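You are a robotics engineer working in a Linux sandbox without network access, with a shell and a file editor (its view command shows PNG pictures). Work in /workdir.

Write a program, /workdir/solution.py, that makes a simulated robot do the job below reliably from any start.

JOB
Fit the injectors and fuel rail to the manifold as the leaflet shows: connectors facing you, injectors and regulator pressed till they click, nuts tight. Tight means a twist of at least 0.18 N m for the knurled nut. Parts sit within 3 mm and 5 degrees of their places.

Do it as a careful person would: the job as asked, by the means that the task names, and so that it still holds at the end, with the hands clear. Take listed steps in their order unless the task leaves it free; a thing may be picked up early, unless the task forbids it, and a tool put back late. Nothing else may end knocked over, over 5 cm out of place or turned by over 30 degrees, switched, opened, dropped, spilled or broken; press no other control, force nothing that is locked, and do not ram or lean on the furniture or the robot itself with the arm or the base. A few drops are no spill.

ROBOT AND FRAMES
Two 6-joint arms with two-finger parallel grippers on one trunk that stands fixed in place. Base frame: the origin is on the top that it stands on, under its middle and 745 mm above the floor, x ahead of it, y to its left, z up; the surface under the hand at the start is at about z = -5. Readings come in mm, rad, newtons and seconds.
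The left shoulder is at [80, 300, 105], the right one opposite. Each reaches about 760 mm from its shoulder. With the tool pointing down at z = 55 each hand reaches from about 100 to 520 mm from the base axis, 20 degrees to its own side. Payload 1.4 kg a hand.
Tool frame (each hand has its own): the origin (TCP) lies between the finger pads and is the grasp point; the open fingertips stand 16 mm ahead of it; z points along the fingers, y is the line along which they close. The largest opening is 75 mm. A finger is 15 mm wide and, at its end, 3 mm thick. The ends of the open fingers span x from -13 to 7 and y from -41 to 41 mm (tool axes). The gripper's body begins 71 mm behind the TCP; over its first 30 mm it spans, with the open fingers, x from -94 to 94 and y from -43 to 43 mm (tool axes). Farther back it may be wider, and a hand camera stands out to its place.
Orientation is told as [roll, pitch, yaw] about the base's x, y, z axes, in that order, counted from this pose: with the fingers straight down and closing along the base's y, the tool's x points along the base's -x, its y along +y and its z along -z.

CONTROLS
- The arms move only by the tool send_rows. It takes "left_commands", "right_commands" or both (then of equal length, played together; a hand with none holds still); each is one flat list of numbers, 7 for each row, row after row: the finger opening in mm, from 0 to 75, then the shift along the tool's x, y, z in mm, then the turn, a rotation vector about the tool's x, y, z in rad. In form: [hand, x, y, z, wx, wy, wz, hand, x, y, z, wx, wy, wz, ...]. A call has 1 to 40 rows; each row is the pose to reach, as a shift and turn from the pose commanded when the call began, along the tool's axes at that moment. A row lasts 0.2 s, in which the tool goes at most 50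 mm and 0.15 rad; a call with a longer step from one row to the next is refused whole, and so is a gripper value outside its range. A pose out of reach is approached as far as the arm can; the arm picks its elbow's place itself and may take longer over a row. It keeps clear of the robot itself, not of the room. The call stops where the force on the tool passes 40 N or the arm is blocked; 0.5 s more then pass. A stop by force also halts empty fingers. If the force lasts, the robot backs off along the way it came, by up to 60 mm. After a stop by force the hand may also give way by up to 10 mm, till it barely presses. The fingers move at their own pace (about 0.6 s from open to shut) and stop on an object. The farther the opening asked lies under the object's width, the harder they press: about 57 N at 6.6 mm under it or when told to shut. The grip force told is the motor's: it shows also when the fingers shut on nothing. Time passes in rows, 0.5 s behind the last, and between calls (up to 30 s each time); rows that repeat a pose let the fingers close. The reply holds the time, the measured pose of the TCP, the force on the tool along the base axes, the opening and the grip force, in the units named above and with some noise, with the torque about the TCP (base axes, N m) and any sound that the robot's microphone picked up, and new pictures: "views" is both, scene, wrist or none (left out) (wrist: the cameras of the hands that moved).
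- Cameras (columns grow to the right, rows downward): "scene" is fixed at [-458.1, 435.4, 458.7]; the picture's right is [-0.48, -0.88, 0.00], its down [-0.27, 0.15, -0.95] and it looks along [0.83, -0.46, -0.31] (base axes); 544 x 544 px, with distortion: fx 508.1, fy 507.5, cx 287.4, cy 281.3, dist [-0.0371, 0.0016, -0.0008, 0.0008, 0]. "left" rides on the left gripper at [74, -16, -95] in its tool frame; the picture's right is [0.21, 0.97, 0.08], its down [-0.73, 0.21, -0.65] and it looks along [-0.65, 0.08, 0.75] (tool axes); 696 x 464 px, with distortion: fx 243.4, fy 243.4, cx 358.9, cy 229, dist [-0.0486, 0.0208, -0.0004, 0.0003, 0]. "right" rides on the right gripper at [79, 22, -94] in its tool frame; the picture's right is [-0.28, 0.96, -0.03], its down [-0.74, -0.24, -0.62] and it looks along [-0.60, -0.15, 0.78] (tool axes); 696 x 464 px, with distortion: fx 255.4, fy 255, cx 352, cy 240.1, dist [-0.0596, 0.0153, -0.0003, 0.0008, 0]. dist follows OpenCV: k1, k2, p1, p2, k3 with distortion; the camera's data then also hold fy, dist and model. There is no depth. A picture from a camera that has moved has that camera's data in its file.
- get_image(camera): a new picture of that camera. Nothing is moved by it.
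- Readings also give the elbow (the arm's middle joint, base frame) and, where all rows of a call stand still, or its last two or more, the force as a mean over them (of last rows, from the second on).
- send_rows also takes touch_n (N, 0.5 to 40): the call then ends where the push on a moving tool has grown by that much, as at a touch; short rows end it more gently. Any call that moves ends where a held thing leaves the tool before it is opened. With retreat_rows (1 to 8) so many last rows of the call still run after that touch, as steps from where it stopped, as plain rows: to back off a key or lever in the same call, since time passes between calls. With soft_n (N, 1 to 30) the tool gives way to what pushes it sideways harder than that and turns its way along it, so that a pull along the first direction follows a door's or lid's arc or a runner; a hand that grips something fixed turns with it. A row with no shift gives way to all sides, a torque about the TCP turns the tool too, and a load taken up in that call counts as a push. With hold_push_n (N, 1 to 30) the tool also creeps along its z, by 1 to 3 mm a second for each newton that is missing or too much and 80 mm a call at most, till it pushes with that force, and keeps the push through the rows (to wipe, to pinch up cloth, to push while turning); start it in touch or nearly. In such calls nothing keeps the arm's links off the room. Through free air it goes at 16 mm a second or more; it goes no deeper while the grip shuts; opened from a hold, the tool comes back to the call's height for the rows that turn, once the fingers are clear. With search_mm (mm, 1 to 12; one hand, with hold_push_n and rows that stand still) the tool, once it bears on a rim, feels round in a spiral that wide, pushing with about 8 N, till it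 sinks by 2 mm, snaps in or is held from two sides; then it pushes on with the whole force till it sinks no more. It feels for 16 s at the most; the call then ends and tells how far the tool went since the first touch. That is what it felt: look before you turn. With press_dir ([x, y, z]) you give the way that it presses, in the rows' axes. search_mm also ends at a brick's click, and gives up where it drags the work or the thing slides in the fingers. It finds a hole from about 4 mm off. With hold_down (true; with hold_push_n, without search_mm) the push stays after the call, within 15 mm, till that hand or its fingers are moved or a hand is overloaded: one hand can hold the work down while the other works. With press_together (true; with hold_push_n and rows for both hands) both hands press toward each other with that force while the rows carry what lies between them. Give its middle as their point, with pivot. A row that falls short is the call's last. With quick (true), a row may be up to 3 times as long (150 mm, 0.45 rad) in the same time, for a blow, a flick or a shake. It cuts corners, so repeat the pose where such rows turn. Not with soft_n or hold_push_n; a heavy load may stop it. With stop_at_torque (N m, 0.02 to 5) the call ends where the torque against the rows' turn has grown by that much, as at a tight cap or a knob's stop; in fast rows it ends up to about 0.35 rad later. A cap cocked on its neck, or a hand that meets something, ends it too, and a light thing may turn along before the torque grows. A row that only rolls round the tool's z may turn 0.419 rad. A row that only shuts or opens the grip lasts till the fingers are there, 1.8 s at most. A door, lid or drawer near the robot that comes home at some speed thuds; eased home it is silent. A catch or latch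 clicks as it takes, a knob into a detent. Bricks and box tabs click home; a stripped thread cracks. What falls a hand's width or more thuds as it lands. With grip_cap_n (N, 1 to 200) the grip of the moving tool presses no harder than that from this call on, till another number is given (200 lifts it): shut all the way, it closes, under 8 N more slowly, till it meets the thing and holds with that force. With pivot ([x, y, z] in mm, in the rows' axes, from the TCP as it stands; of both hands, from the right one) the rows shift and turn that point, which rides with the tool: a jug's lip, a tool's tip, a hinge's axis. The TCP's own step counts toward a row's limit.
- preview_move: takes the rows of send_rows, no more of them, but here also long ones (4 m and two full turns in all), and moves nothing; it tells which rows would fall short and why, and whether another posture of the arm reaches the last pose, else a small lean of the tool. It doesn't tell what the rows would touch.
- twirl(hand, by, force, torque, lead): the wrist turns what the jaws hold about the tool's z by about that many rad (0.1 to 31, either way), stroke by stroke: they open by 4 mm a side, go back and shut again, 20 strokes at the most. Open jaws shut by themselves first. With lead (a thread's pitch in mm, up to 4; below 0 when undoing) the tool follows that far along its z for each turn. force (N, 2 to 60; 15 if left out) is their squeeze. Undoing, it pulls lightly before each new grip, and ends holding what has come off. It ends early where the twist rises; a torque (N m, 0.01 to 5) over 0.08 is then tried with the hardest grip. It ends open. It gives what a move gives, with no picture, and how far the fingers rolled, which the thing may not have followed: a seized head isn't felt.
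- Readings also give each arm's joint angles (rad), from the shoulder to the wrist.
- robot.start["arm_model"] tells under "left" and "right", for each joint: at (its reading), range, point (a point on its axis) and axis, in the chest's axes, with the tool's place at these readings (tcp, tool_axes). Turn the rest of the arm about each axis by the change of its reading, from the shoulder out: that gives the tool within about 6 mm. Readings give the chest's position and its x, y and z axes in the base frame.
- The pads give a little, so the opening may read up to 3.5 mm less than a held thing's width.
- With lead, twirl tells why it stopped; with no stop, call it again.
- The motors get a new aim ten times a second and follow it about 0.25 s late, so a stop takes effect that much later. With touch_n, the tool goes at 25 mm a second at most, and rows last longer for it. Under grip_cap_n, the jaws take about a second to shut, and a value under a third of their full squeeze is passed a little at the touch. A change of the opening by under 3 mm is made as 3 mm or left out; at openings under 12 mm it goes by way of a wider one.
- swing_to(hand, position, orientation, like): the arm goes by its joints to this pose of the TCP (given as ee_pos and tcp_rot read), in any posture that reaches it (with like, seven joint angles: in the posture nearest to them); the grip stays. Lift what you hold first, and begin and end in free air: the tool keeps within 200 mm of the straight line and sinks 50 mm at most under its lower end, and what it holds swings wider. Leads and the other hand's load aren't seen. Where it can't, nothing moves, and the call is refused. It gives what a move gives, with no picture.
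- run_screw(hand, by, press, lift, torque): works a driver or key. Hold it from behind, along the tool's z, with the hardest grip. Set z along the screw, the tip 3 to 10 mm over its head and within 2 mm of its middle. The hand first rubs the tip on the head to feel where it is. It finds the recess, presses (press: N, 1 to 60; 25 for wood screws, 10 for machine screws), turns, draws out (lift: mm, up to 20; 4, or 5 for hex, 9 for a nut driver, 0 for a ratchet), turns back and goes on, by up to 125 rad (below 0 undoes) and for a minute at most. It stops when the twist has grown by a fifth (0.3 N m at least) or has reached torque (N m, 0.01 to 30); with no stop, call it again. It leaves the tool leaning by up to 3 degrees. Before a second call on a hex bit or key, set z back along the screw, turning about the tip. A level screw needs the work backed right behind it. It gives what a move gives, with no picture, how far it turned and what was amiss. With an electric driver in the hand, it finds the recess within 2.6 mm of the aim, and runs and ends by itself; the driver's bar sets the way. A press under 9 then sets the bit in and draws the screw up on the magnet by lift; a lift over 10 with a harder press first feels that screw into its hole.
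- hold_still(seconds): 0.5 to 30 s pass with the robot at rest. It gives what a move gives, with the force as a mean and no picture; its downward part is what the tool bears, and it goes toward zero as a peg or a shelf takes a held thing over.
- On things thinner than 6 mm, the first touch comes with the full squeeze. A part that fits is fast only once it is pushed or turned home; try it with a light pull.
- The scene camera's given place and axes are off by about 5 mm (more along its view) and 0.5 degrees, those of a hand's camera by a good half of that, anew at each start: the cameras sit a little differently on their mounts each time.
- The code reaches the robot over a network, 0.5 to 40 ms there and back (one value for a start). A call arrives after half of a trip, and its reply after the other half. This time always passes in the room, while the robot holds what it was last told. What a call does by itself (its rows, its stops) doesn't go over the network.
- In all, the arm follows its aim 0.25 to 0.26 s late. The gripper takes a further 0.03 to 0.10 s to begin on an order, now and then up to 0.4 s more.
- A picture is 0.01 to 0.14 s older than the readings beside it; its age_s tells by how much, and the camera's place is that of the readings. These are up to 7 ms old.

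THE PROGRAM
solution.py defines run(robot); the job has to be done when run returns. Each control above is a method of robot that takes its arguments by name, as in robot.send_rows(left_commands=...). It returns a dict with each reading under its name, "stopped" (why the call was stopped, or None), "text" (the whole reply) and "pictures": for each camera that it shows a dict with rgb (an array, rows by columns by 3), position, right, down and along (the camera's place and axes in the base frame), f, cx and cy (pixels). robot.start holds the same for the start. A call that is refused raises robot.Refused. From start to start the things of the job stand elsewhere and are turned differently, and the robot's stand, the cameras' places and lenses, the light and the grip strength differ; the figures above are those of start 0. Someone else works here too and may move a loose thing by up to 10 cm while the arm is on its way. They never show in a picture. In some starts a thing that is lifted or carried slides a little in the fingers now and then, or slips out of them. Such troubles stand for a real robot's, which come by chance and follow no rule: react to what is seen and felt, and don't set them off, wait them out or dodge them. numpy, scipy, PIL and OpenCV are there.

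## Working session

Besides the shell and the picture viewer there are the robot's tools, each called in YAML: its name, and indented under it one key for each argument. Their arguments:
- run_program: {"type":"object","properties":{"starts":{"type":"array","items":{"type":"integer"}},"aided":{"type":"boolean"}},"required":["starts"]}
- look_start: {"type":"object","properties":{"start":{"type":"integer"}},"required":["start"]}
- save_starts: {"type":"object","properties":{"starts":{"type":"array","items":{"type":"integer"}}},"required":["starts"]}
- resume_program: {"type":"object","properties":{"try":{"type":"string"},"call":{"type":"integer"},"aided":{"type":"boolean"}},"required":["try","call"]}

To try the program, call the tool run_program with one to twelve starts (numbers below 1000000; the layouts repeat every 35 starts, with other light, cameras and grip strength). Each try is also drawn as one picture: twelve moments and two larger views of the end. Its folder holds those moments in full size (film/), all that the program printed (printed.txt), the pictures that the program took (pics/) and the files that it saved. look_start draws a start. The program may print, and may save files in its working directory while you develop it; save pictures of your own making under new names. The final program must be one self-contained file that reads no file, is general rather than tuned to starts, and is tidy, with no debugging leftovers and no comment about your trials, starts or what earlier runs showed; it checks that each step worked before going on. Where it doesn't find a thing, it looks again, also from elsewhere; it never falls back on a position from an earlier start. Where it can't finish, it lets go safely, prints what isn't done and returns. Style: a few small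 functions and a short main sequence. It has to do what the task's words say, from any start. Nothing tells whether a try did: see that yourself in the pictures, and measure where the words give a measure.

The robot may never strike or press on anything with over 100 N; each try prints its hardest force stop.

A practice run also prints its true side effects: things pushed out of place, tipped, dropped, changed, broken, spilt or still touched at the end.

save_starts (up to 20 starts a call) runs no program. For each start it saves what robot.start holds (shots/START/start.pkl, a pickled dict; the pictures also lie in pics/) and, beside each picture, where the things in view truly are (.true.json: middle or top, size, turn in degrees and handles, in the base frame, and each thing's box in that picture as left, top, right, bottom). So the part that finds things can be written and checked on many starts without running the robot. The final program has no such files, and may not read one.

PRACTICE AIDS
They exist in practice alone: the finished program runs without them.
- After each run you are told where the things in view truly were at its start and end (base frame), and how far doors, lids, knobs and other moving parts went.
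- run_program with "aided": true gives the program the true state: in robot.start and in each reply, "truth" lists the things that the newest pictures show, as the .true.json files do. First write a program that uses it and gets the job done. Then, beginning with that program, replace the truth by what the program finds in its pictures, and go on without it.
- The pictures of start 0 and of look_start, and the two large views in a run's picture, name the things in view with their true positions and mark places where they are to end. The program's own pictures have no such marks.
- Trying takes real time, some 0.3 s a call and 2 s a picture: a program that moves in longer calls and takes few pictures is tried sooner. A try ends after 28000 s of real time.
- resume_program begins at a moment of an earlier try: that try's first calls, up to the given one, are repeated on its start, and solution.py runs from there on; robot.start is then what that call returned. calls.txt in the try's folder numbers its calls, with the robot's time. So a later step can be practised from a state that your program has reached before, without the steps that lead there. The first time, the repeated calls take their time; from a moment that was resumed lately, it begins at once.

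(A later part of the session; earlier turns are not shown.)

```bash
cd /workdir; ls; wc -l src/*; cat lg
```

```text
a1.py
a10.py
a11.py
a12.py
a13.py
a14.py
a15.py
a16.py
a17.py
a18.py
a19.py
a2.py
a20.py
a21.py
a3.py
a4.py
a5.py
a6.py
a7.py
a8.py
a9.py
build.py
c1.py
cal_test.py
d1.py
d2.py
d3.py
d4.py
dbg.py
design.py
dev.py
e.py
e1.py
e2.py
e3.py
e4.py
e5.py
e6.py
e7.py
ed.py
err1.py
f1.py
fitkin.py
g1.py
g2.py
g3.py
g4.py
k1.py
k2.py
kin.py
l1.py
lg
m1.py
m2.py
m3.py
m4.py
m5.py
mem.py
mont.py
o1.py
oldfit.py
p1.py
p10.py
p11.py
p12.py
p13.py
p14.py
p15.py
p2.py
p3.py
p4.py
p4defs.py
p4m.py
p5.py
p6.py
p7.py
p8.py
p9.py
pd.py
pf.py
pfit.py
pg.py
pics
probe_lib.py
recal.py
runs
s1.py
s2.py
s3.py
s4.py
s5.py
s6.py
s7.py
s8.py
sfm.py
shots
solution.py
src
st
st_old
start0
sv
t1.py
t2.py
tri.py
v
vis0.py
vw.py
w1.py
z1.py
z2.py
z3.py
z4.py
z5.py
   81 src/a_geom.py
   63 src/b_kin.py
  272 src/c_arm.py
  105 src/d_cal.py
  119 src/e_shape.py
   44 src/f_models.py
   83 src/g_fit.py
  327 src/h_find.py
  103 src/i_move.py
  156 src/j_bench.py
  221 src/k_grip.py
  278 src/l_job.py
 1852 total
#!/bin/bash
grep -v 'None stops so far' runs/$1/out.txt | awk -v a=${A:-0} '$1+0>=a || $1+0==0' | grep -E "${2:-MISHAP|!!|Error|Mishap}" | sed -E "s/'//g; s/\.0\b//g; s/ +/ /g; s/\[ /[/g; s/,//g; s/\(the readings.*//; s/; the commanded.*//" | cut -c1-${W:-170} | head -n ${N:-30}
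```

```bash
cd /workdir; cat src/k_grip.py
```

```text
# ---------------------------------------------------------------- taking and carrying

# The point gripped, how far ahead of the TCP it lies, the width there, how much wider the fingers open, and a cost.
Hold = collections.namedtuple("Hold", "point depth width spare cost axes", defaults=[np.eye(3)])
MAKESHIFT = 3
HOLDS = {"seal": [Hold(5.5 * Z, 16, 20, 12, 0), Hold(5.5 * Z, 16, 20, 6, 1), Hold(7.5 * Z, 16, 20, 8, 2), Hold(5 * Z, 13, 20, 6, MAKESHIFT)],
         "spacer": [Hold(54 * Z, 8, 18.8, 12, 0)] + [Hold(z * Z, 13, 18.8, 6, MAKESHIFT) for z in (10, 33, 57)],
         "injector": [Hold(78 * Z, 11, 12, 12, 0), Hold(28 * Z, 11, 19, 12, 0.7),
                      Hold((-17.5, 0, 52.4), 11, 12, 9, MAKESHIFT, about(Y, -np.pi / 2))]
         + [Hold(z * Z, 13.5, width, 6, MAKESHIFT + abs(z - 45) / 50) for z, width in ((10, 9.6), (26, 19), (39, 20), (76, 12))],
         "nut": [Hold(6 * Z, 16, 25.6, 12, 0), Hold(9.5 * Z, 13, 25.6, 6, 2)],
         "regulator": [Hold(37.5 * Z, 9, 31.4, 12, 0), Hold(41 * Z, 10, 31.4, 12, 0.3), Hold(27 * Z, 6, 40, 12, 1.5),
                       Hold(37.5 * Z, 13, 31.4, 6, MAKESHIFT)],
         "rail": [Hold((0, y, 23), 8, 17.6, 12, abs(y + 10) / 30) for y in (-10, 15, -35)]
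         + [Hold((0, y, 23), 13, 17.6, 6, MAKESHIFT + abs(y + 10) / 30) for y in (-10, 25, -45)]
         + [Hold((0, -10, 23.4), 12, 17.8, 10, MAKESHIFT, about(Y, side * np.pi / 2)) for side in (-1, 1)]}
# Tilts at which a toppled thing may be put down on its way back to standing; from the slight ones it rocks upright.
HALFWAY = {"nut": [np.pi / 2], "spacer": [np.pi / 2], "rail": [-0.3, 0.6, -np.pi / 2]}
WEIGHTS = {"rail": 2.5, "regulator": 0.7}
SQUEEZE = {"seal": 7, "spacer": 35, "injector": 45, "nut": 25, "regulator": 45, "rail": 200}
PITCHES, YAWS = np.radians(np.arange(-180, 180, 7.5)), np.radians(np.arange(0, 360, 7.5))
HOVER, ASKEW = 40, 0.45


class Grips:
    """All the tool poses, in a thing's own frame, in which the fingers may close on it: by hold, pitch and yaw."""

    def __init__(self, kind, scale):
        points, depths, widths, spares, costs, axes = map(np.array, zip(*HOLDS[kind.name]))
        turns = pose(axes=about(Z, YAWS) @ about(Y, PITCHES[:, None]) @ DOWN)
        self.tools = pose(scale * points, axes)[:, None, None] @ turns @ pose(-depths[:, None] * Z - 0.5 * X)[:, None, None]
        self.widths, self.openings = scale * widths, scale * widths + spares
        self.proper = (costs[:, None, None] < MAKESHIFT) & (PITCHES[:, None] > -0.5) & (PITCHES[:, None] < 1.8)

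        def gaps(openings, rises):
            return np.array([[kind.shape.gap(apply(shifted(row, np.outer(rises, Z)[:, None]), hand_balls(round(opening))[:, :3]), 2).min((0, 2))
                              for row in tools] for tools, opening in zip(self.tools, openings)])
        flat = kind.name in ("seal", "nut", "rail")
        self.costs = np.where(gaps(self.widths + 1.5, [0]) > 0, costs[:, None, None] + (3 if flat else 0.4) * PITCHES[:, None] ** 2, np.inf)
        self.frees = gaps(self.widths + 12, [10, 20, 35]) > 1


grips_for = functools.lru_cache(maxsize=None)(Grips)


def tool_costs(arm, tools, width, opening, solid, lift, wanted=True):
    """How awkward it is to come down to each tool pose from so far above; infinite where it can't be done."""
    result = np.full(tools.shape[:-2], np.inf)
    wanted = wanted & (apply(tools, np.vstack((fingers(round(opening)) + PALM).solids))[..., 2].min(-1) > -0.5)
    q = arm.joints_for(shifted(tools[wanted], np.outer([0, 0.2, 0.55, 1], lift * Z)[:, None]))
    margins = arm.margin(q).min(0)
    costs = np.where(margins > 0.025, 4 * np.maximum(0.2 - margins, 0) + 2.5 * np.maximum(0.85 - q[0, :, 2], 0)
                     + 2 * np.maximum(q[0, :, 2] + q[0, :, 3] / 2 - 2.8, 0)
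                     + sum(2 * np.exp(-(norm((q[0] - bad) * LEVERS) / 150) ** 2) for bad in arm.shunned), np.inf)
    for level, opening in [(q[0], width + 2), *((level, opening) for level in q)]:
        left = np.flatnonzero(np.isfinite(costs))
        for batch in (left[first:first + 200] for first in range(0, len(left), 200)):
            gaps, heights = clearance(arm, level[batch], opening, solid, most=6)
            costs[batch] += np.where((gaps > 0.6) & (heights > -0.6), 0.04 * np.maximum(6 - gaps, 0) ** 2, np.inf)
    result[wanted] = costs
    return result


def yaw_costs(kind, exact):
    """The cost of putting a thing down turned about its axis, by yaw at taking and yaw at putting."""
    turns = abs((YAWS - YAWS[:, None] + np.pi) % (2 * np.pi) - np.pi)
    return 0 * turns if kind.round else np.where(turns < 0.01, 0, np.inf) if exact else 0.3 * turns


class Transfer:
    """The ways in which one arm can take a thing from where it lies."""

    def __init__(self, bench, arm, thing, start, anyhow=False):
        self.arm, self.kind, self.grips = arm, thing.kind, grips_for(thing.kind, bench.scale)
        other = bench.other(arm)
        self.solid = sum(bench.screens(thing), arm_shape(other, other.true_joints(PARK, 0)))
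        self.taking = self.costs(start, HOVER, np.isfinite(self.grips.costs) & (self.grips.proper | anyhow)) + self.grips.costs

    def costs(self, t, lift, wanted):
        tools = t @ self.grips.tools
        wanted = wanted & ((abs(tools[..., 2, 1]) < ASKEW) | (self.kind.name == "rail"))
        return 4 * abs(tools[..., 2, 1]) + [tool_costs(self.arm, tools[k], width, self.grips.openings[k], self.solid, lift, wanted[k])
                                            for k, width in enumerate(self.grips.widths)]

    def to(self, place, lift, final):
        """The cheapest way to a place: cost, arm, number of the hold, tool in the thing's frame, and the thing's pose there."""
        turning = yaw_costs(self.kind, exact=self.kind.name == "rail" or not final)
        taking = np.where((self.grips.frees | (place[2, 2] < 0.99)) & (self.grips.proper | (not final)), self.taking, np.inf)[..., None] + turning
        putting = self.costs(shifted(place, 3 * final * Z), lift - 3 * final, np.isfinite(taking.min(-2)))
        total = taking + (2 * (putting + self.grips.costs) if final else putting)[..., None, :]
        hold, pitch, taken, put = np.unravel_index(total.argmin(), total.shape)
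        tools = self.grips.tools[hold, pitch]
        return total.min(), self.arm, hold, tools[taken], place @ tools[put] @ inverse(tools[taken])


def cheapest(transfers, place, lift, final):
    return min((transfer.to(place, lift, final) for transfer in transfers), key=lambda way: way[0])


def free_places(bench, thing):
    """Resting poses on the bench with room round them, the roomiest and handiest first."""
    spots = RANDOM.uniform([150, -420, 0], [420, 420, 0], (600, 3))
    rests = thing.kind.rests
    if thing.kind.name in HALFWAY:
        rests = thing.kind.resting(np.outer([0] + HALFWAY[thing.kind.name] * int(thing.pose[2, 2] < 0.5), Y))
    places = pose(spots, about(Z, RANDOM.uniform(-np.pi, np.pi, 600))) @ RANDOM.choice(rests, 600)
    room = sum(bench.screens(thing), Shape()).gap(apply(places, thing.kind.shape.skin(10)), 50).min(1)
    return places[[k for k in np.argsort(abs(spots[:, 1]) / 12 - room) if room[k] > 12]]


def plan(bench, thing, place, lift):
    """A way to the place or, failing that, to a spot on the bench from which there is one. Tells which it is."""
    transfers = [Transfer(bench, arm, thing, thing.pose, anyhow=True) for arm in bench.arms]
    best = cheapest(transfers, place, lift, True) if place is not None else (np.inf,)
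    least, direct, tried = best[0] - 1.2, True, 0
    for spot in free_places(bench, thing)[:150] if least > min(transfer.taking.min() for transfer in transfers) + 2.5 else []:
        there = cheapest(transfers, spot, HOVER, False)
        if there[0] < least:
            on = [Transfer(bench, arm, thing, there[4]) for arm in bench.arms] if place is not None else []
            cost, tried = there[0] + (min(cheapest(on, place, lift, True)[0], 100 - 80 * spot[2, 2]) if on else 0), tried + 1
            if cost < least:
                least, best, direct = cost, there, False
            if tried >= (6 if least < 20 else 20 if least < 60 else 40):
                break
    if np.isinf(best[0]):
        raise Hemmed(f"no hand can take the {thing.kind.name}")
    log('plan', thing.kind.name, thing.middle, 'direct' if direct else 'relay', '%.2f' % best[0], best[1].name, 'hold', best[2], 'pitch %.0f' % np.degrees(np.arctan2(best[3][2, 0], -best[3][2, 2])), best[4][:3, 3])  # DBG
    return direct, *best[1:]


def drawn_back(tool):
    """The pose near a grip from which the open hand can go straight up, with no finger under the thing."""
    return tool @ pose(-18 * Z * (abs(tool[2, 1]) > ASKEW + 0.05))


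def take(bench, arm, thing, hold, tool):
    """Looks at a thing from just above it and, unless it has shifted, grips it and lifts it."""
    grips, expected = grips_for(thing.kind, bench.scale), thing.pose
    bench.approach(arm, thing.pose @ tool, HOVER, grips.openings[hold])
    if not bench.refit(thing, [arm.look()]):
        raise Moved(f"the {thing.kind.name} is gone")
    if norm((thing.pose @ tool - expected @ tool)[:3, 3]) > 5:
        return
    near = drawn_back(thing.pose @ tool)
    arm.settle(shifted(near, 32 * Z), 2, tries=2)
    arm.settle(shifted(near, 14 * Z), 1.5)
    arm.settle(near, 1.2, tries=3, speed=5)
    if not np.allclose(near, thing.pose @ tool):
        arm.settle(thing.pose @ tool, 1.2, tries=3, speed=5)
    arm.set_jaws(0, SQUEEZE[thing.kind.name])
    log('  grip', thing.kind.name, 'width', arm.width, 'of %.1f' % grips.widths[hold], arm.reply[arm.name + '_finger_force'], 'off', (inverse(thing.pose @ tool) @ arm.tool)[:3, 3])  # DBG
    if not (-9 if thing.kind.name == "seal" else -4.5) < arm.width - grips.widths[hold] < 3:
        arm.set_jaws(grips.openings[hold])
        arm.rise(HOVER)
        raise Moved(f"the fingers missed the {thing.kind.name}")
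    slid = (inverse(arm.tool) @ thing.pose @ tool)[:3, 3] * [1, 0, 1]
    arm.part, thing.fast = thing, False
    arm.grip = arm.first_grip = shifted(inverse(tool), slid)
    arm.bias = arm.bias + arm.lean(WEIGHTS.get(thing.kind.name, 0) * Z, thing.middle)
    arm.rise(HOVER)


def let_go(arm):
    arm.part.pose, arm.part = arm.held, None
    arm.trace(arm.tool)
    arm.set_jaws(arm.width + 13)
    arm.bias = np.zeros(6)
    arm.trace(drawn_back(arm.tool), speed=5)
    arm.rise(60)


def sight(bench, arm):
    """Measures with both cameras how a thing that is held over the manifold sits in the hand."""
    kind, pictures = arm.part.kind, [bench.register(hand.look()) for hand in bench.arms]
    screens = bench.screens() + [(fingers(round(arm.width)) + PALM + PALM.moved(pose([-3, 0, 6]))).moved(arm.tool)]
    first, pads, across, fits = arm.tool @ arm.first_grip, apply(arm.tool, [10 * Z])[0], arm.first_grip[1] * [1, 1, 1, 0], []
    squash = np.eye(4) - np.outer(across, across) * (1 - (arm.width + 1) / (20 * bench.scale) if kind.name == "seal" else 0)
    for slide, tries, worth in (2.5, 60, 1), (6, 200, 0.75):
        twists = leeway(first, [slide, 0.5, slide], [0.012, 0.025 * slide, 0.012], pads, arm.tool[:3, :3])
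        t, support, _ = fit(kind.shape, first @ squash, pictures, twists, screens, tries, 7 + 2 * slide)
        fits.append((worth * support, t @ np.linalg.inv(squash)))
        if support > 0.8 * kind.support:
            break
    support, t = max(fits, key=lambda one: one[0])
    log('    sight', kind.name, '%.2f' % support, len(fits), (twist_between(arm.held, t).reshape(2, 3) @ arm.tool[:3, :3] * [[1], [57]]).ravel())  # DBG
    snap('sight', kind, t @ squash, pictures, screens)  # DBG
    if support > 0.4 * kind.support:
        arm.grip = inverse(arm.tool) @ t


def put_down(bench, arm, place):
    thing, tool = arm.part, place @ inverse(arm.grip)
    bench.approach(arm, tool, HOVER)
    arm.settle(shifted(tool, 8 * Z), 2)
    arm.trace(shifted(tool, -1.5 * Z), speed=3)
    let_go(arm)
    thing.pose = place
    if thing.kind.name == "rail" and place[2, 2] < 0.99:
        raise Moved("the rail was left to rock")


def bring(bench, thing, place, lift):
    """Carries a thing to so far above a place, by way of the bench if need be. Returns the arm and the pose to reach."""
    for _ in range(5):
        direct, arm, hold, tool, goal = plan(bench, thing, place, lift)
        take(bench, arm, thing, hold, tool)
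        if arm.part and direct:
            bench.approach(arm, goal @ tool, lift)
            return arm, goal
        if arm.part:
            put_down(bench, arm, goal)
    raise Mishap(f"the {thing.kind.name} can't be brought to its place")


def set_aside(bench, thing):
    _, arm, hold, tool, goal = plan(bench, thing, None, HOVER)
    take(bench, arm, thing, hold, tool)
    if arm.part:
        put_down(bench, arm, goal)
```

```bash
cd /workdir; cat src/l_job.py src/j_bench.py
```

```text
# ---------------------------------------------------------------- fitting the parts

# Heights in the manifold's drawing: of the seat's rim, below which the part has entered, and of its end place;
# then how far off the middle it may be when it has entered, and the push with which it is set in.
Seat = collections.namedtuple("Seat", "rim entered end play push")
SEATS = {"seal": Seat(4, 6, 0, 1.6, 0), "spacer": Seat(STUD_TOP, 93, 4, 3, 1), "injector": Seat(9.6, 7.3, -8.8, 5, 8),
         "rail": Seat(STUD_TOP - 6, 87, RAIL_HEIGHT, 3, 10), "nut": Seat(STUD_TOP, 95, 74, 2, 2), "regulator": Seat(110, 111, 100, 1.4, 9)}
TIGHT = 0.32


def offset(site, t):
    """How far a pose is off a site: sideways, upward, by tilt and by turn."""
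    local = inverse(site) @ t
    return norm(local[:2, 3]), local[2, 3], np.arccos(min(local[2, 2], 1)), np.arctan2(local[1, 0], local[0, 0])


def inspect(bench, arm, thing):
    """Measures with both cameras where a thing is on the manifold."""
    pictures = bench.view([arm, bench.other(arm)], apply(thing.pose, thing.kind.shape.skin(7)), thing)
    if not bench.refit(thing, [bench.register(picture) for picture in pictures], tumbled=True):
        raise Moved(f"the {thing.kind.name} is not where it was put")


def watch(bench, arm):
    """Brings the other hand's camera to where it sees the held thing, from another side than this hand's."""
    points = apply(arm.held, arm.part.kind.shape.skin(7) * [1.15, 1.15, 1])
    poor = [999 * Y] if arm.part.kind.radius < 25 else [999 * X, 999 * Z]
    bench.view([bench.other(arm)], points[points[:, 2] < np.median(points[:, 2])], arm.part, apply(arm.tool, [arm.mount[:3, 3], *poor]))


def feel_in(bench, arm, goal, seat):
    """Lowers the held thing into the mouth of its seat; if it lands on the rim, measures and tries again."""
    rim, entered = (np.array(seat[:2]) - seat.end) * bench.scale
    for attempt in range(12):
        if arm.settle(shifted(goal, (rim + 9) * Z) @ inverse(arm.grip), 2, arm.grip[:3, 3], 7) > 5:
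            break
        if attempt % 4 == 0:
            watch(bench, arm)
        sight(bench, arm)
        if not attempt: save_state(bench, 'over ' + arm.part.kind.name)  # DBG
        tool = shifted(goal, RANDOM.normal(size=3) * [1, 1, 0] * min(0.15 * attempt, 0.8)) @ inverse(arm.grip)
        arm.settle(shifted(tool, (rim + 3.5) * Z), 1.1, arm.grip[:3, 3], 3, 3)
        before = (arm.held - goal)[:3, 3] - rim * Z  # DBG
        arm.trace(shifted(tool, (entered - 4) * Z), speed=1.5)
        felt = (arm.held - goal)[:3, 3] - rim * Z  # DBG
        if seat.push and offset(goal, arm.held)[1] < entered + 1:
            sight(bench, arm)
        aside, height, _, _ = offset(goal, arm.held)
        log('    feel', before, '->', felt, 'seen', (arm.held - goal)[:3, 3] - rim * Z, arm.reply[arm.name + '_ft_force'], true(arm.part, arm))  # DBG
        if aside < seat.play and height < entered:
            return
        arm.rise(rim + 6 - height)
    raise Mishap(f"the {arm.part.kind.name} doesn't go in")


def press(arm, force, point, tool=None):
    """Goes down to a tool pose while it presses at a point, and eases off again. Tells whether it clicked."""
    tool = arm.tool if tool is None else tool
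    arm.trace(shifted(tool, -Z), speed=(norm((tool - arm.tool)[:3, 3]) + 1) / 12, lean=arm.lean(-force * Z, point))
    clicked = arm.heard_click()
    log('    press', force, (arm.tool - tool)[:3, 3], arm.reply[arm.name + '_ft_force'], clicked)  # DBG
    arm.play(np.linspace(arm.aim, arm.motors + arm.bias, 5)[1:])
    return clicked or arm.heard_click()


def set_in(bench, thing, site):
    """Brings a thing to its site and sets it in far enough to stay there."""
    seat = SEATS[thing.kind.name]
    arm, goal = bring(bench, thing, site, (seat.rim - seat.end) * bench.scale + 18)
    for _ in range(4):
        feel_in(bench, arm, goal, seat)
        if seat.push:
            bench.park(bench.other(arm))
            thing.fast = press(arm, seat.push, goal[:3, 3], goal @ inverse(arm.grip))
        if not seat.push or thing.fast or offset(site, arm.held)[1] < (seat.rim - 2.5 - seat.end) * bench.scale:
            let_go(arm)
            return arm
    raise Mishap(f"the {thing.kind.name} can't be pushed in")


def reach(bench, thing, force=0.0, turn=0.0):
    """Brings a hand over a thing that it can press with the force and turn. Returns arm, hold, tool and possible turn."""
    ways, step = [], YAWS[1] * np.sign(turn)
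    for arm in bench.arms:
        transfer = Transfer(bench, arm, thing, thing.pose)
        q = np.nan_to_num(arm.joints_for(thing.pose @ transfer.grips.tools))
        lean = -force * arm.jacobian(q, thing.middle)[..., 2, :] / STIFFNESS / 1000
        costs = worst = transfer.taking + 3 * norm(lean) + 30 * np.maximum(0.02 - arm.margin(q + lean), 0)
        for count in range(min(int(np.ceil(abs(turn) / YAWS[1])), 28) + 1):
            worst = np.maximum(worst, np.roll(costs, -count * int(np.sign(turn)), -1))
            total = worst + norm((q - arm.joints) * LEVERS) / 1000 + 3 * max(abs(turn) - abs(count * step), 0)
            best = np.unravel_index(total.argmin(), total.shape)
            ways.append((total[best], arm, best[0], transfer.grips.tools[best], min(turn, count * step, key=abs)))
    cost, arm, hold, tool, turn = min(ways, key=lambda way: way[0])
    if np.isinf(cost):
        raise Mishap(f"no hand can get at the {thing.kind.name}")
    log('  reach', thing.kind.name, '%.2f' % cost, arm.name, 'hold', hold, 'pitch %.0f' % np.degrees(np.arctan2(tool[2, 0], -tool[2, 2])), 'turn %.0f' % np.degrees(turn))  # DBG
    bench.approach(arm, thing.pose @ tool, HOVER, grips_for(thing.kind, bench.scale).openings[hold])
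    bench.register(arm.look())
    return arm, hold, tool, turn


def push_seal(bench, thing, site):
    """Pushes a seal that lies on its ring down into it, with the fingertips."""
    thing.pose = shifted(site, 3 * Z)
    arm, _, tool, _ = reach(bench, thing, 20)
    arm.opening = 4
    arm.settle(shifted(thing.pose @ tool, 11 * Z), 1.2)
    press(arm, 18, thing.middle, thing.pose @ tool)
    thing.pose = shifted(site, Z)
    arm.rise(HOVER)
    return arm


def close_on(bench, thing, site, force, turn):
    """Grips a thing that stands in its seat. Returns the arm, its pose with the thing upright, and the possible turn."""
    leaning, (_, height, _, yaw) = thing.pose, offset(site, thing.pose)
    thing.pose = site @ pose(height * Z, about(Z, yaw))
    arm, _, tool, turn = reach(bench, thing, force, turn)
    near = pose((leaning @ tool)[:3, 3], (thing.pose @ tool)[:3, :3])
    arm.settle(shifted(near, 20 * Z), 1.5)
    arm.settle(near, 1.5, tries=2, speed=5)
    arm.set_jaws(0)
    return arm, thing.pose @ tool, turn


def swivel(arm, tool, site, first, last):
    """Takes the hand round a site's axis, between two angles counted from a tool pose."""
    angles = np.linspace(first, last, 2 + int(abs(last - first) / 0.12))[1:]
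    tools = site @ pose(axes=about(Z, angles)) @ inverse(site) @ tool
    arm.trace(*tools, speed=44)
    return tools[-1]


def click_in(bench, thing, site):
    """Turns a thing in its seat the right way round, and then presses it till it clicks."""
    _, height, _, yaw = offset(site, thing.pose)
    wanted, home = 0 if thing.kind.round or abs(yaw) < 0.03 else -yaw, thing.fast and height < 1.5
    arm, tool, turn = close_on(bench, thing, site, 0 if home else 28, wanted)
    if turn:
        tool = swivel(arm, tool, site, 0, turn)
        thing.pose = thing.pose @ pose(axes=about(Z, turn))
    if turn == wanted and not home:
        thing.fast = any(press(arm, force, site[:3, 3], shifted(tool, -height * Z)) for force in (15, 22, 28, 34)) or thing.fast
        thing.pose = shifted(thing.pose, -height * Z)
    arm.set_jaws(arm.width + 14)
    arm.rise(HOVER)
    return arm


def widest_stroke(bench, arm, nut):
    """The widest turn that an arm can give a nut in one go, and the tool pose midway through it."""
    step, width = np.radians(2.5), grips_for(nut.kind, bench.scale).widths[0]
    yaws, pitches = step * np.arange(-72, 72), step * np.arange(-18, 4)[:, None]
    tools = nut.pose @ pose(8.5 * bench.scale * Z, about(Z, yaws) @ about(Y, pitches) @ DOWN) @ pose([-0.5, 0, -16])
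    runs = 1 * np.isfinite(tool_costs(arm, tools, width, width + 6, sum(bench.screens(nut), Shape()), 8))
    for k in range(1, len(yaws)):
        runs[:, k] *= runs[:, k - 1] + 1
    pitch, last = np.unravel_index((runs - 7 * abs(pitches)).argmax(), runs.shape)
    return step * (runs[pitch, last] - 1), arm, tools[pitch, last - runs[pitch, last] // 2]


def screw_down(bench, nut, site):
    """Runs a nut some turns down its stud, in short strokes beside the rail, or until it is tight."""
    height, width = offset(site, nut.pose)[1], grips_for(nut.kind, bench.scale).widths[0]
    nut.pose = shifted(site, max(height - 4, -1) * Z)
    stroke, arm, tool = max((widest_stroke(bench, arm, nut) for arm in bench.arms), key=lambda way: way[0])
    if stroke < 0.15:
        raise Mishap("no hand can turn the nut")
    log('  stroke %.1f' % height, arm.name, np.degrees([stroke, np.arccos(-tool[2, 2])]))  # DBG
    bench.approach(arm, tool, 35, width + 7)
    bench.register(arm.look())
    above, angle = arm.within_reach(shifted(tool, 8 * Z) @ pose(-6 * Z)), 0
    arm.settle(above, 1.5)
    arm.settle(tool, 1.5, tries=2, speed=5)
    for _ in range(int(22 / stroke)):
        arm.learn(swivel(arm, tool, site, angle, stroke / 2), 0.25)
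        miss = arm.tool[:3, 3] + 16 * arm.tool[:3, 2] - tool[:3, 3] - 16 * tool[:3, 2]  # DBG
        arm.set_jaws(0, 30 if height > 6.5 else 200)
        angle = stroke * RANDOM.uniform(-0.15, 0.2)
        swivel(arm, tool, site, stroke / 2, angle)
        nut.fast = arm.width > width - 5 and arm.reply[arm.name + "_torque"][2] > TIGHT
        log('      s', miss, arm.width, arm.reply[arm.name + '_finger_force'], arm.reply[arm.name + '_torque'])  # DBG
        if not nut.fast:
            swivel(arm, tool, site, angle, angle := -stroke / 2)
        arm.set_jaws(width + 6)
        if nut.fast:
            break
    swivel(arm, tool, site, angle, 0)
    arm.trace(above, arm.within_reach(shifted(above, 20 * Z)))
    return arm


def recover(bench, thing, mishap):
    """Puts back what a hand still holds, gets the hands clear, and looks for a thing that is lost."""
    log('MISHAP', mishap, [f.name for f in traceback.extract_tb(mishap.__traceback__)][1:], true(thing))  # DBG
    save_state(bench, 'mishap')  # DBG
    thing.mishaps += 1
    lost = isinstance(mishap, Moved) or any(arm.part and arm.width < 4 for arm in bench.arms)
    if bench.latest and not lost and not isinstance(mishap, Hemmed):
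        bench.latest[0].shunned.append(bench.latest[1])
    for arm in bench.arms:
        with contextlib.suppress(Mishap):
            if arm.part and arm.width > 4:
                arm.rise(HOVER)
                put_down(bench, arm, arm.part.pose)
        with contextlib.suppress(Mishap):
            if arm.part:
                lost = True
                let_go(arm)
            elif min(clearance(arm, arm.joints[None], arm.width, sum(bench.screens(), Shape()))) < 10:
                arm.set_jaws(arm.width + 8)
                arm.rise(HOVER)
    if lost or thing.mishaps % 3 == 0:
        bench.find_again(thing)


def in_the_way(bench, thing, site, hemmed):
    """The nearest other loose part that lies at the site or, if the thing is hemmed in, beside it."""
    room = thing.shape if hemmed else thing.kind.shape.moved(site)
    gaps = {other: room.gap(apply(other.pose, other.kind.skin), 60).min() for other in bench.things
            if other is not thing and not other.fitted and other.kind.name in SEATS}
    return min((other for other in gaps if gaps[other] < (60 if hemmed else 15)),
               key=lambda other: gaps[other] + 25 * other.mishaps, default=None)


def sits(thing, site):
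    aside, height, tilt, yaw = offset(site, thing.pose)
    log('  inspect', thing.kind.name, 'aside %.1f height %.1f tilt %.1f yaw %.1f' % (aside, height, 57.3 * tilt, 57.3 * yaw), thing.fast, true(thing))  # DBG
    near = abs(height) < 2.8 if thing.fast else abs(height) < 1.5 and thing.kind.name in ("seal", "spacer", "rail")
    return near and aside < 2.5 and tilt < 0.07 and (thing.kind.round or abs(yaw) < 0.045)


def install(bench, name, at, finish):
    """Works at one site until a part is seen to sit there as it should."""
    seat, hemmed, entered = SEATS[name], None, False
    site = bench.site(at, seat.end)
    for arm in bench.arms:
        arm.shunned.clear()
    for _ in range(24):
        thing = min(bench.loose(name), key=lambda thing: (way := norm((thing.pose - site)[:3, 3])) + 200 * thing.mishaps * (way > 20))
        aside, height, tilt, _ = offset(site, thing.pose)
        entered = (aside < (9 if thing.fast else 4 if seat.push else 3) and tilt < (0.2 if entered else 0.42)
                   and height < (seat.entered - seat.end) * bench.scale + 1)
        blocker = None if entered else in_the_way(bench, thing, site, hemmed is thing)
        try:
            if blocker:
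                set_aside(bench, blocker)
            else:
                inspect(bench, (finish if entered else set_in)(bench, thing, site), thing)
                thing.fitted = sits(thing, site)
                save_state(bench, ('done ' if thing.fitted else 'seen ') + name)  # DBG
            hemmed = None
        except Mishap as mishap:
            hemmed = thing if isinstance(mishap, Hemmed) else None
            recover(bench, blocker or thing, mishap)
        if thing.fitted:
            return
    raise Mishap(f"a {name} could not be fitted")


STEPS = [("seal", PORTS, push_seal), ("spacer", STUDS, set_in), ("injector", PORTS, click_in), ("rail", [(0, 0)], click_in),
         ("nut", STUDS, screw_down), ("regulator", [SOCKET], click_in)]


def run(robot):
    left, bench = [(name, at, finish) for name, sites, finish in STEPS for at in sites], None
    try:
        bench = Bench([Arm(robot, name) for name in ("left", "right")])
        while left:
            install(bench, *left[0])
            del left[0]
    except Mishap as mishap:
        print(f"Stopped, as {mishap}. Not fitted: {', '.join(step[0] for step in left)}.")
    for arm in bench.arms if bench else ():
        bench.park(arm)


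# ---------------------------------------------------------------- what stands where

class Thing:
    def __init__(self, kind, t):
        self.kind, self.pose, self.fitted, self.fast, self.mishaps = kind, t, False, False, 0
        if kind.name in ("seal", "spacer") and t[2, 2] < 0:
            self.pose = t @ pose(kind.skin.max(0) * Z, DOWN)

    @property
    def shape(self):
        return self.kind.shape.moved(self.pose)

    @property
    def middle(self):
        return apply(self.pose, [self.kind.middle])[0]


class Bench:
    """The arms, and all that is known of the things round them."""

    def __init__(self, arms):
        self.arms, self.things, self.latest = arms, [], None
        for arm in arms:
            lift_clear(arm)
        for variety in 0, 0.08, 0.12:
            pictures = survey(arms, variety)
            points = calibrate(arms, pictures)
            self.manifold, support, self.scale = find_manifold(pictures)
            log('manifold', support, self.scale)  # DBG
            if support > 0.36 - variety:
                break
        else:
            raise Mishap("the manifold was not found")
        balance_colours(arms, pictures, self.manifold, self.scale)
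        self.kinds, self.block = make_kinds(self.scale), MANIFOLD.moved(scale=self.scale)
        self.fixed = [self.block.moved(self.manifold), find_leaflet(points, self.manifold), find_neighbours(pictures), TRUNK]
        self.take_stock(pictures)
        for p in pictures: keep(p, 'cal')  # DBG
        if len(self.things) < sum(kind.count for kind in self.kinds.values()):
            self.search()

    def site(self, at, z):
        """The pose at a place of the manifold's drawing."""
        return self.manifold @ pose(self.scale * np.array([*at, z]))

    def other(self, arm):
        return self.arms[arm is self.arms[0]]

    def screens(self, *but):
        held = [arm.part for arm in self.arms]
        return self.fixed + [thing.shape for thing in self.things if thing not in [*but, *held]]

    def solid(self, arm, *but):
        """All that an arm has to keep clear of."""
        return sum(self.screens(*but), arm_shape(self.other(arm), self.other(arm).joints))

    def take_stock(self, pictures, near=None):
        """Looks for the things that are missing: first for clear sightings, then for fainter and tumbled ones."""
        for least, tumbled in [(0.8, False), (0.8, True), (0.68, False), (0.68, True)] + [(0.6, False), (0.6, True)] * (near is None):
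            for kind in self.kinds.values():
                known = [thing.pose for thing in self.things if thing.kind is kind]
                if not known and kind.name == "rail":
                    t, support = (find_toppled_rail if tumbled else find_rail)(kind, pictures, self.scale, self.screens())
                    self.things += [Thing(kind, t)] if support > least * kind.support else []
                elif len(known) < kind.count:
                    self.things += [Thing(kind, t) for t in sightings(kind, pictures, self.screens(), known, least, tumbled, near)]
        tint_layer.cache_clear()
        log('stock', *[f'{t.kind.name}{t.middle.round()}' for t in self.things])  # DBG

    def travel(self, arm, goal, opening=None):
        """Takes an arm and its load to a posture, round whatever is in the way."""
        arm.trim, arm.bias = np.eye(4), arm.bias * bool(arm.part)
        arm.recall_aim()
        load = apply(arm.grip, arm.part.kind.shape.skin(7)) if arm.part else np.zeros((0, 3))
        postures = route(arm, goal, arm.width, self.solid(arm), load)
        log('  travel', arm.name, len(postures), goal)  # DBG
        arm.glide(arm.motors_for(postures) + arm.bias, speed=30 if arm.part else 40, rest=1)
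        if opening and abs(opening - arm.width) > 2:
            arm.play([arm.aim], opening)

    def park(self, arm):
        """Takes an arm out of the way; if the other one bars that and is empty, it goes first."""
        for mover in (arm, self.other(arm), arm):
            if norm((arm.aim - PARK) * LEVERS) > 30 and not mover.part:
                with contextlib.suppress(Mishap):
                    self.travel(mover, mover.true_joints(PARK, 0))

    def approach(self, arm, tool, lift, opening=None):
        """Takes a hand to so far above a pose."""
        self.park(self.other(arm))
        self.latest = arm, arm.joints_for(tool)
        self.travel(arm, arm.joints_for(arm.within_reach(shifted(tool, lift * Z))), opening)

    def view(self, arms, points, thing=None, other_eyes=()):
        """Has the arms in turn take pictures of the points, each from another side; of a thing's, with the manifold in view."""
        pictures, landmarks = [], apply(self.manifold, self.scale * np.c_[PORTS + STUDS, [0] * 6]) if thing else points
        for arm in arms:
            goal = viewpoint(arm, points, landmarks, self.solid(arm), self.solid(arm, thing), [*other_eyes, *(p.eye for p in pictures)])
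            with contextlib.suppress(Mishap):
                self.travel(arm, goal, 1)
                pictures.append(arm.look())
        return pictures

    def register(self, picture):
        """Corrects a picture's pose, and for now its arm's, by where it shows the manifold."""
        other = self.other(picture.arm)
        rails = [thing for thing in self.things if thing.fitted and thing.kind.name == "rail"]
        shape = sum((rail.kind.shape.moved(pose(RAIL_HEIGHT * self.scale * Z)) for rail in rails), self.block)
        screens = self.screens(*rails)[len(self.fixed):] + [arm_shape(other, other.joints)]
        twists = leeway(self.manifold, 1.5, 0.005, picture.tool[:3, 3])
        seen, support, _ = fit(shape, self.manifold, [picture], twists, screens, 60, 12)
        log('    register', picture.arm.name, '%.2f' % support, twist_between(picture.tool, self.manifold @ inverse(seen) @ picture.tool) * [1, 1, 1, 1e3, 1e3, 1e3])  # DBG
        if support > 0.25:
            picture.arm.trim = self.manifold @ inverse(seen) @ picture.arm.trim
            picture.locate()
        return picture

    def refit(self, thing, pictures, shift=2.0, tumbled=False):
        """Brings a thing's pose up to date, and tells whether the pictures show it near there."""
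        screens = self.screens(thing)
        t, support, _ = fit(thing.kind.shape, thing.pose, pictures, thing.kind.leeway(thing.pose, shift, tumbled), screens, 40, 12)
        worth, t = right_way_round(thing.kind, t, support, pictures, screens, tumbled)
        log('    refit', thing.kind.name, '%.2f %.2f' % (support, worth), twist_between(thing.pose, t) * [1, 1, 1, 57, 57, 57])  # DBG
        snap('refit', thing.kind, t, pictures, screens)  # DBG
        if worth > 0.45:
            thing.pose = t
        return worth > 0.45

    def search(self, near=None):
        """Looks from above for things that are missing: round a place, or all over the bench."""
        everywhere, pictures = [[x, y, 0] for y in range(490, -500, -140) for x in range(150, 600, 140)], []
        for spot in everywhere if near is None else near * [1, 1, 0] + np.vstack([0 * Z, 110 * circle(7)]):
            arm = self.arms[int((spot if near is None else near)[1] < 0)]
            self.park(self.other(arm))
            pictures += self.view([arm], spot + 150 * circle(12), other_eyes=spot + circle(3))
        pickle.dump((near, [pack(p) for p in pictures]), open('s/%04d_search.pkl' % CALLS[0], 'wb'))  # DBG
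        if pictures:
            self.take_stock(pictures, near)

    def loose(self, name):
        """The things of a kind that are not fitted yet; if none is known, the whole bench is searched."""
        for _ in range(3):
            things = [thing for thing in self.things if thing.kind.name == name and not thing.fitted]
            if things:
                return things
            self.search()
        raise Mishap(f"no {name} was found")

    def find_again(self, thing):
        count = len(self.things)
        self.things.remove(thing)
        self.search(thing.middle)
        if len(self.things) < count:
            self.search()
```

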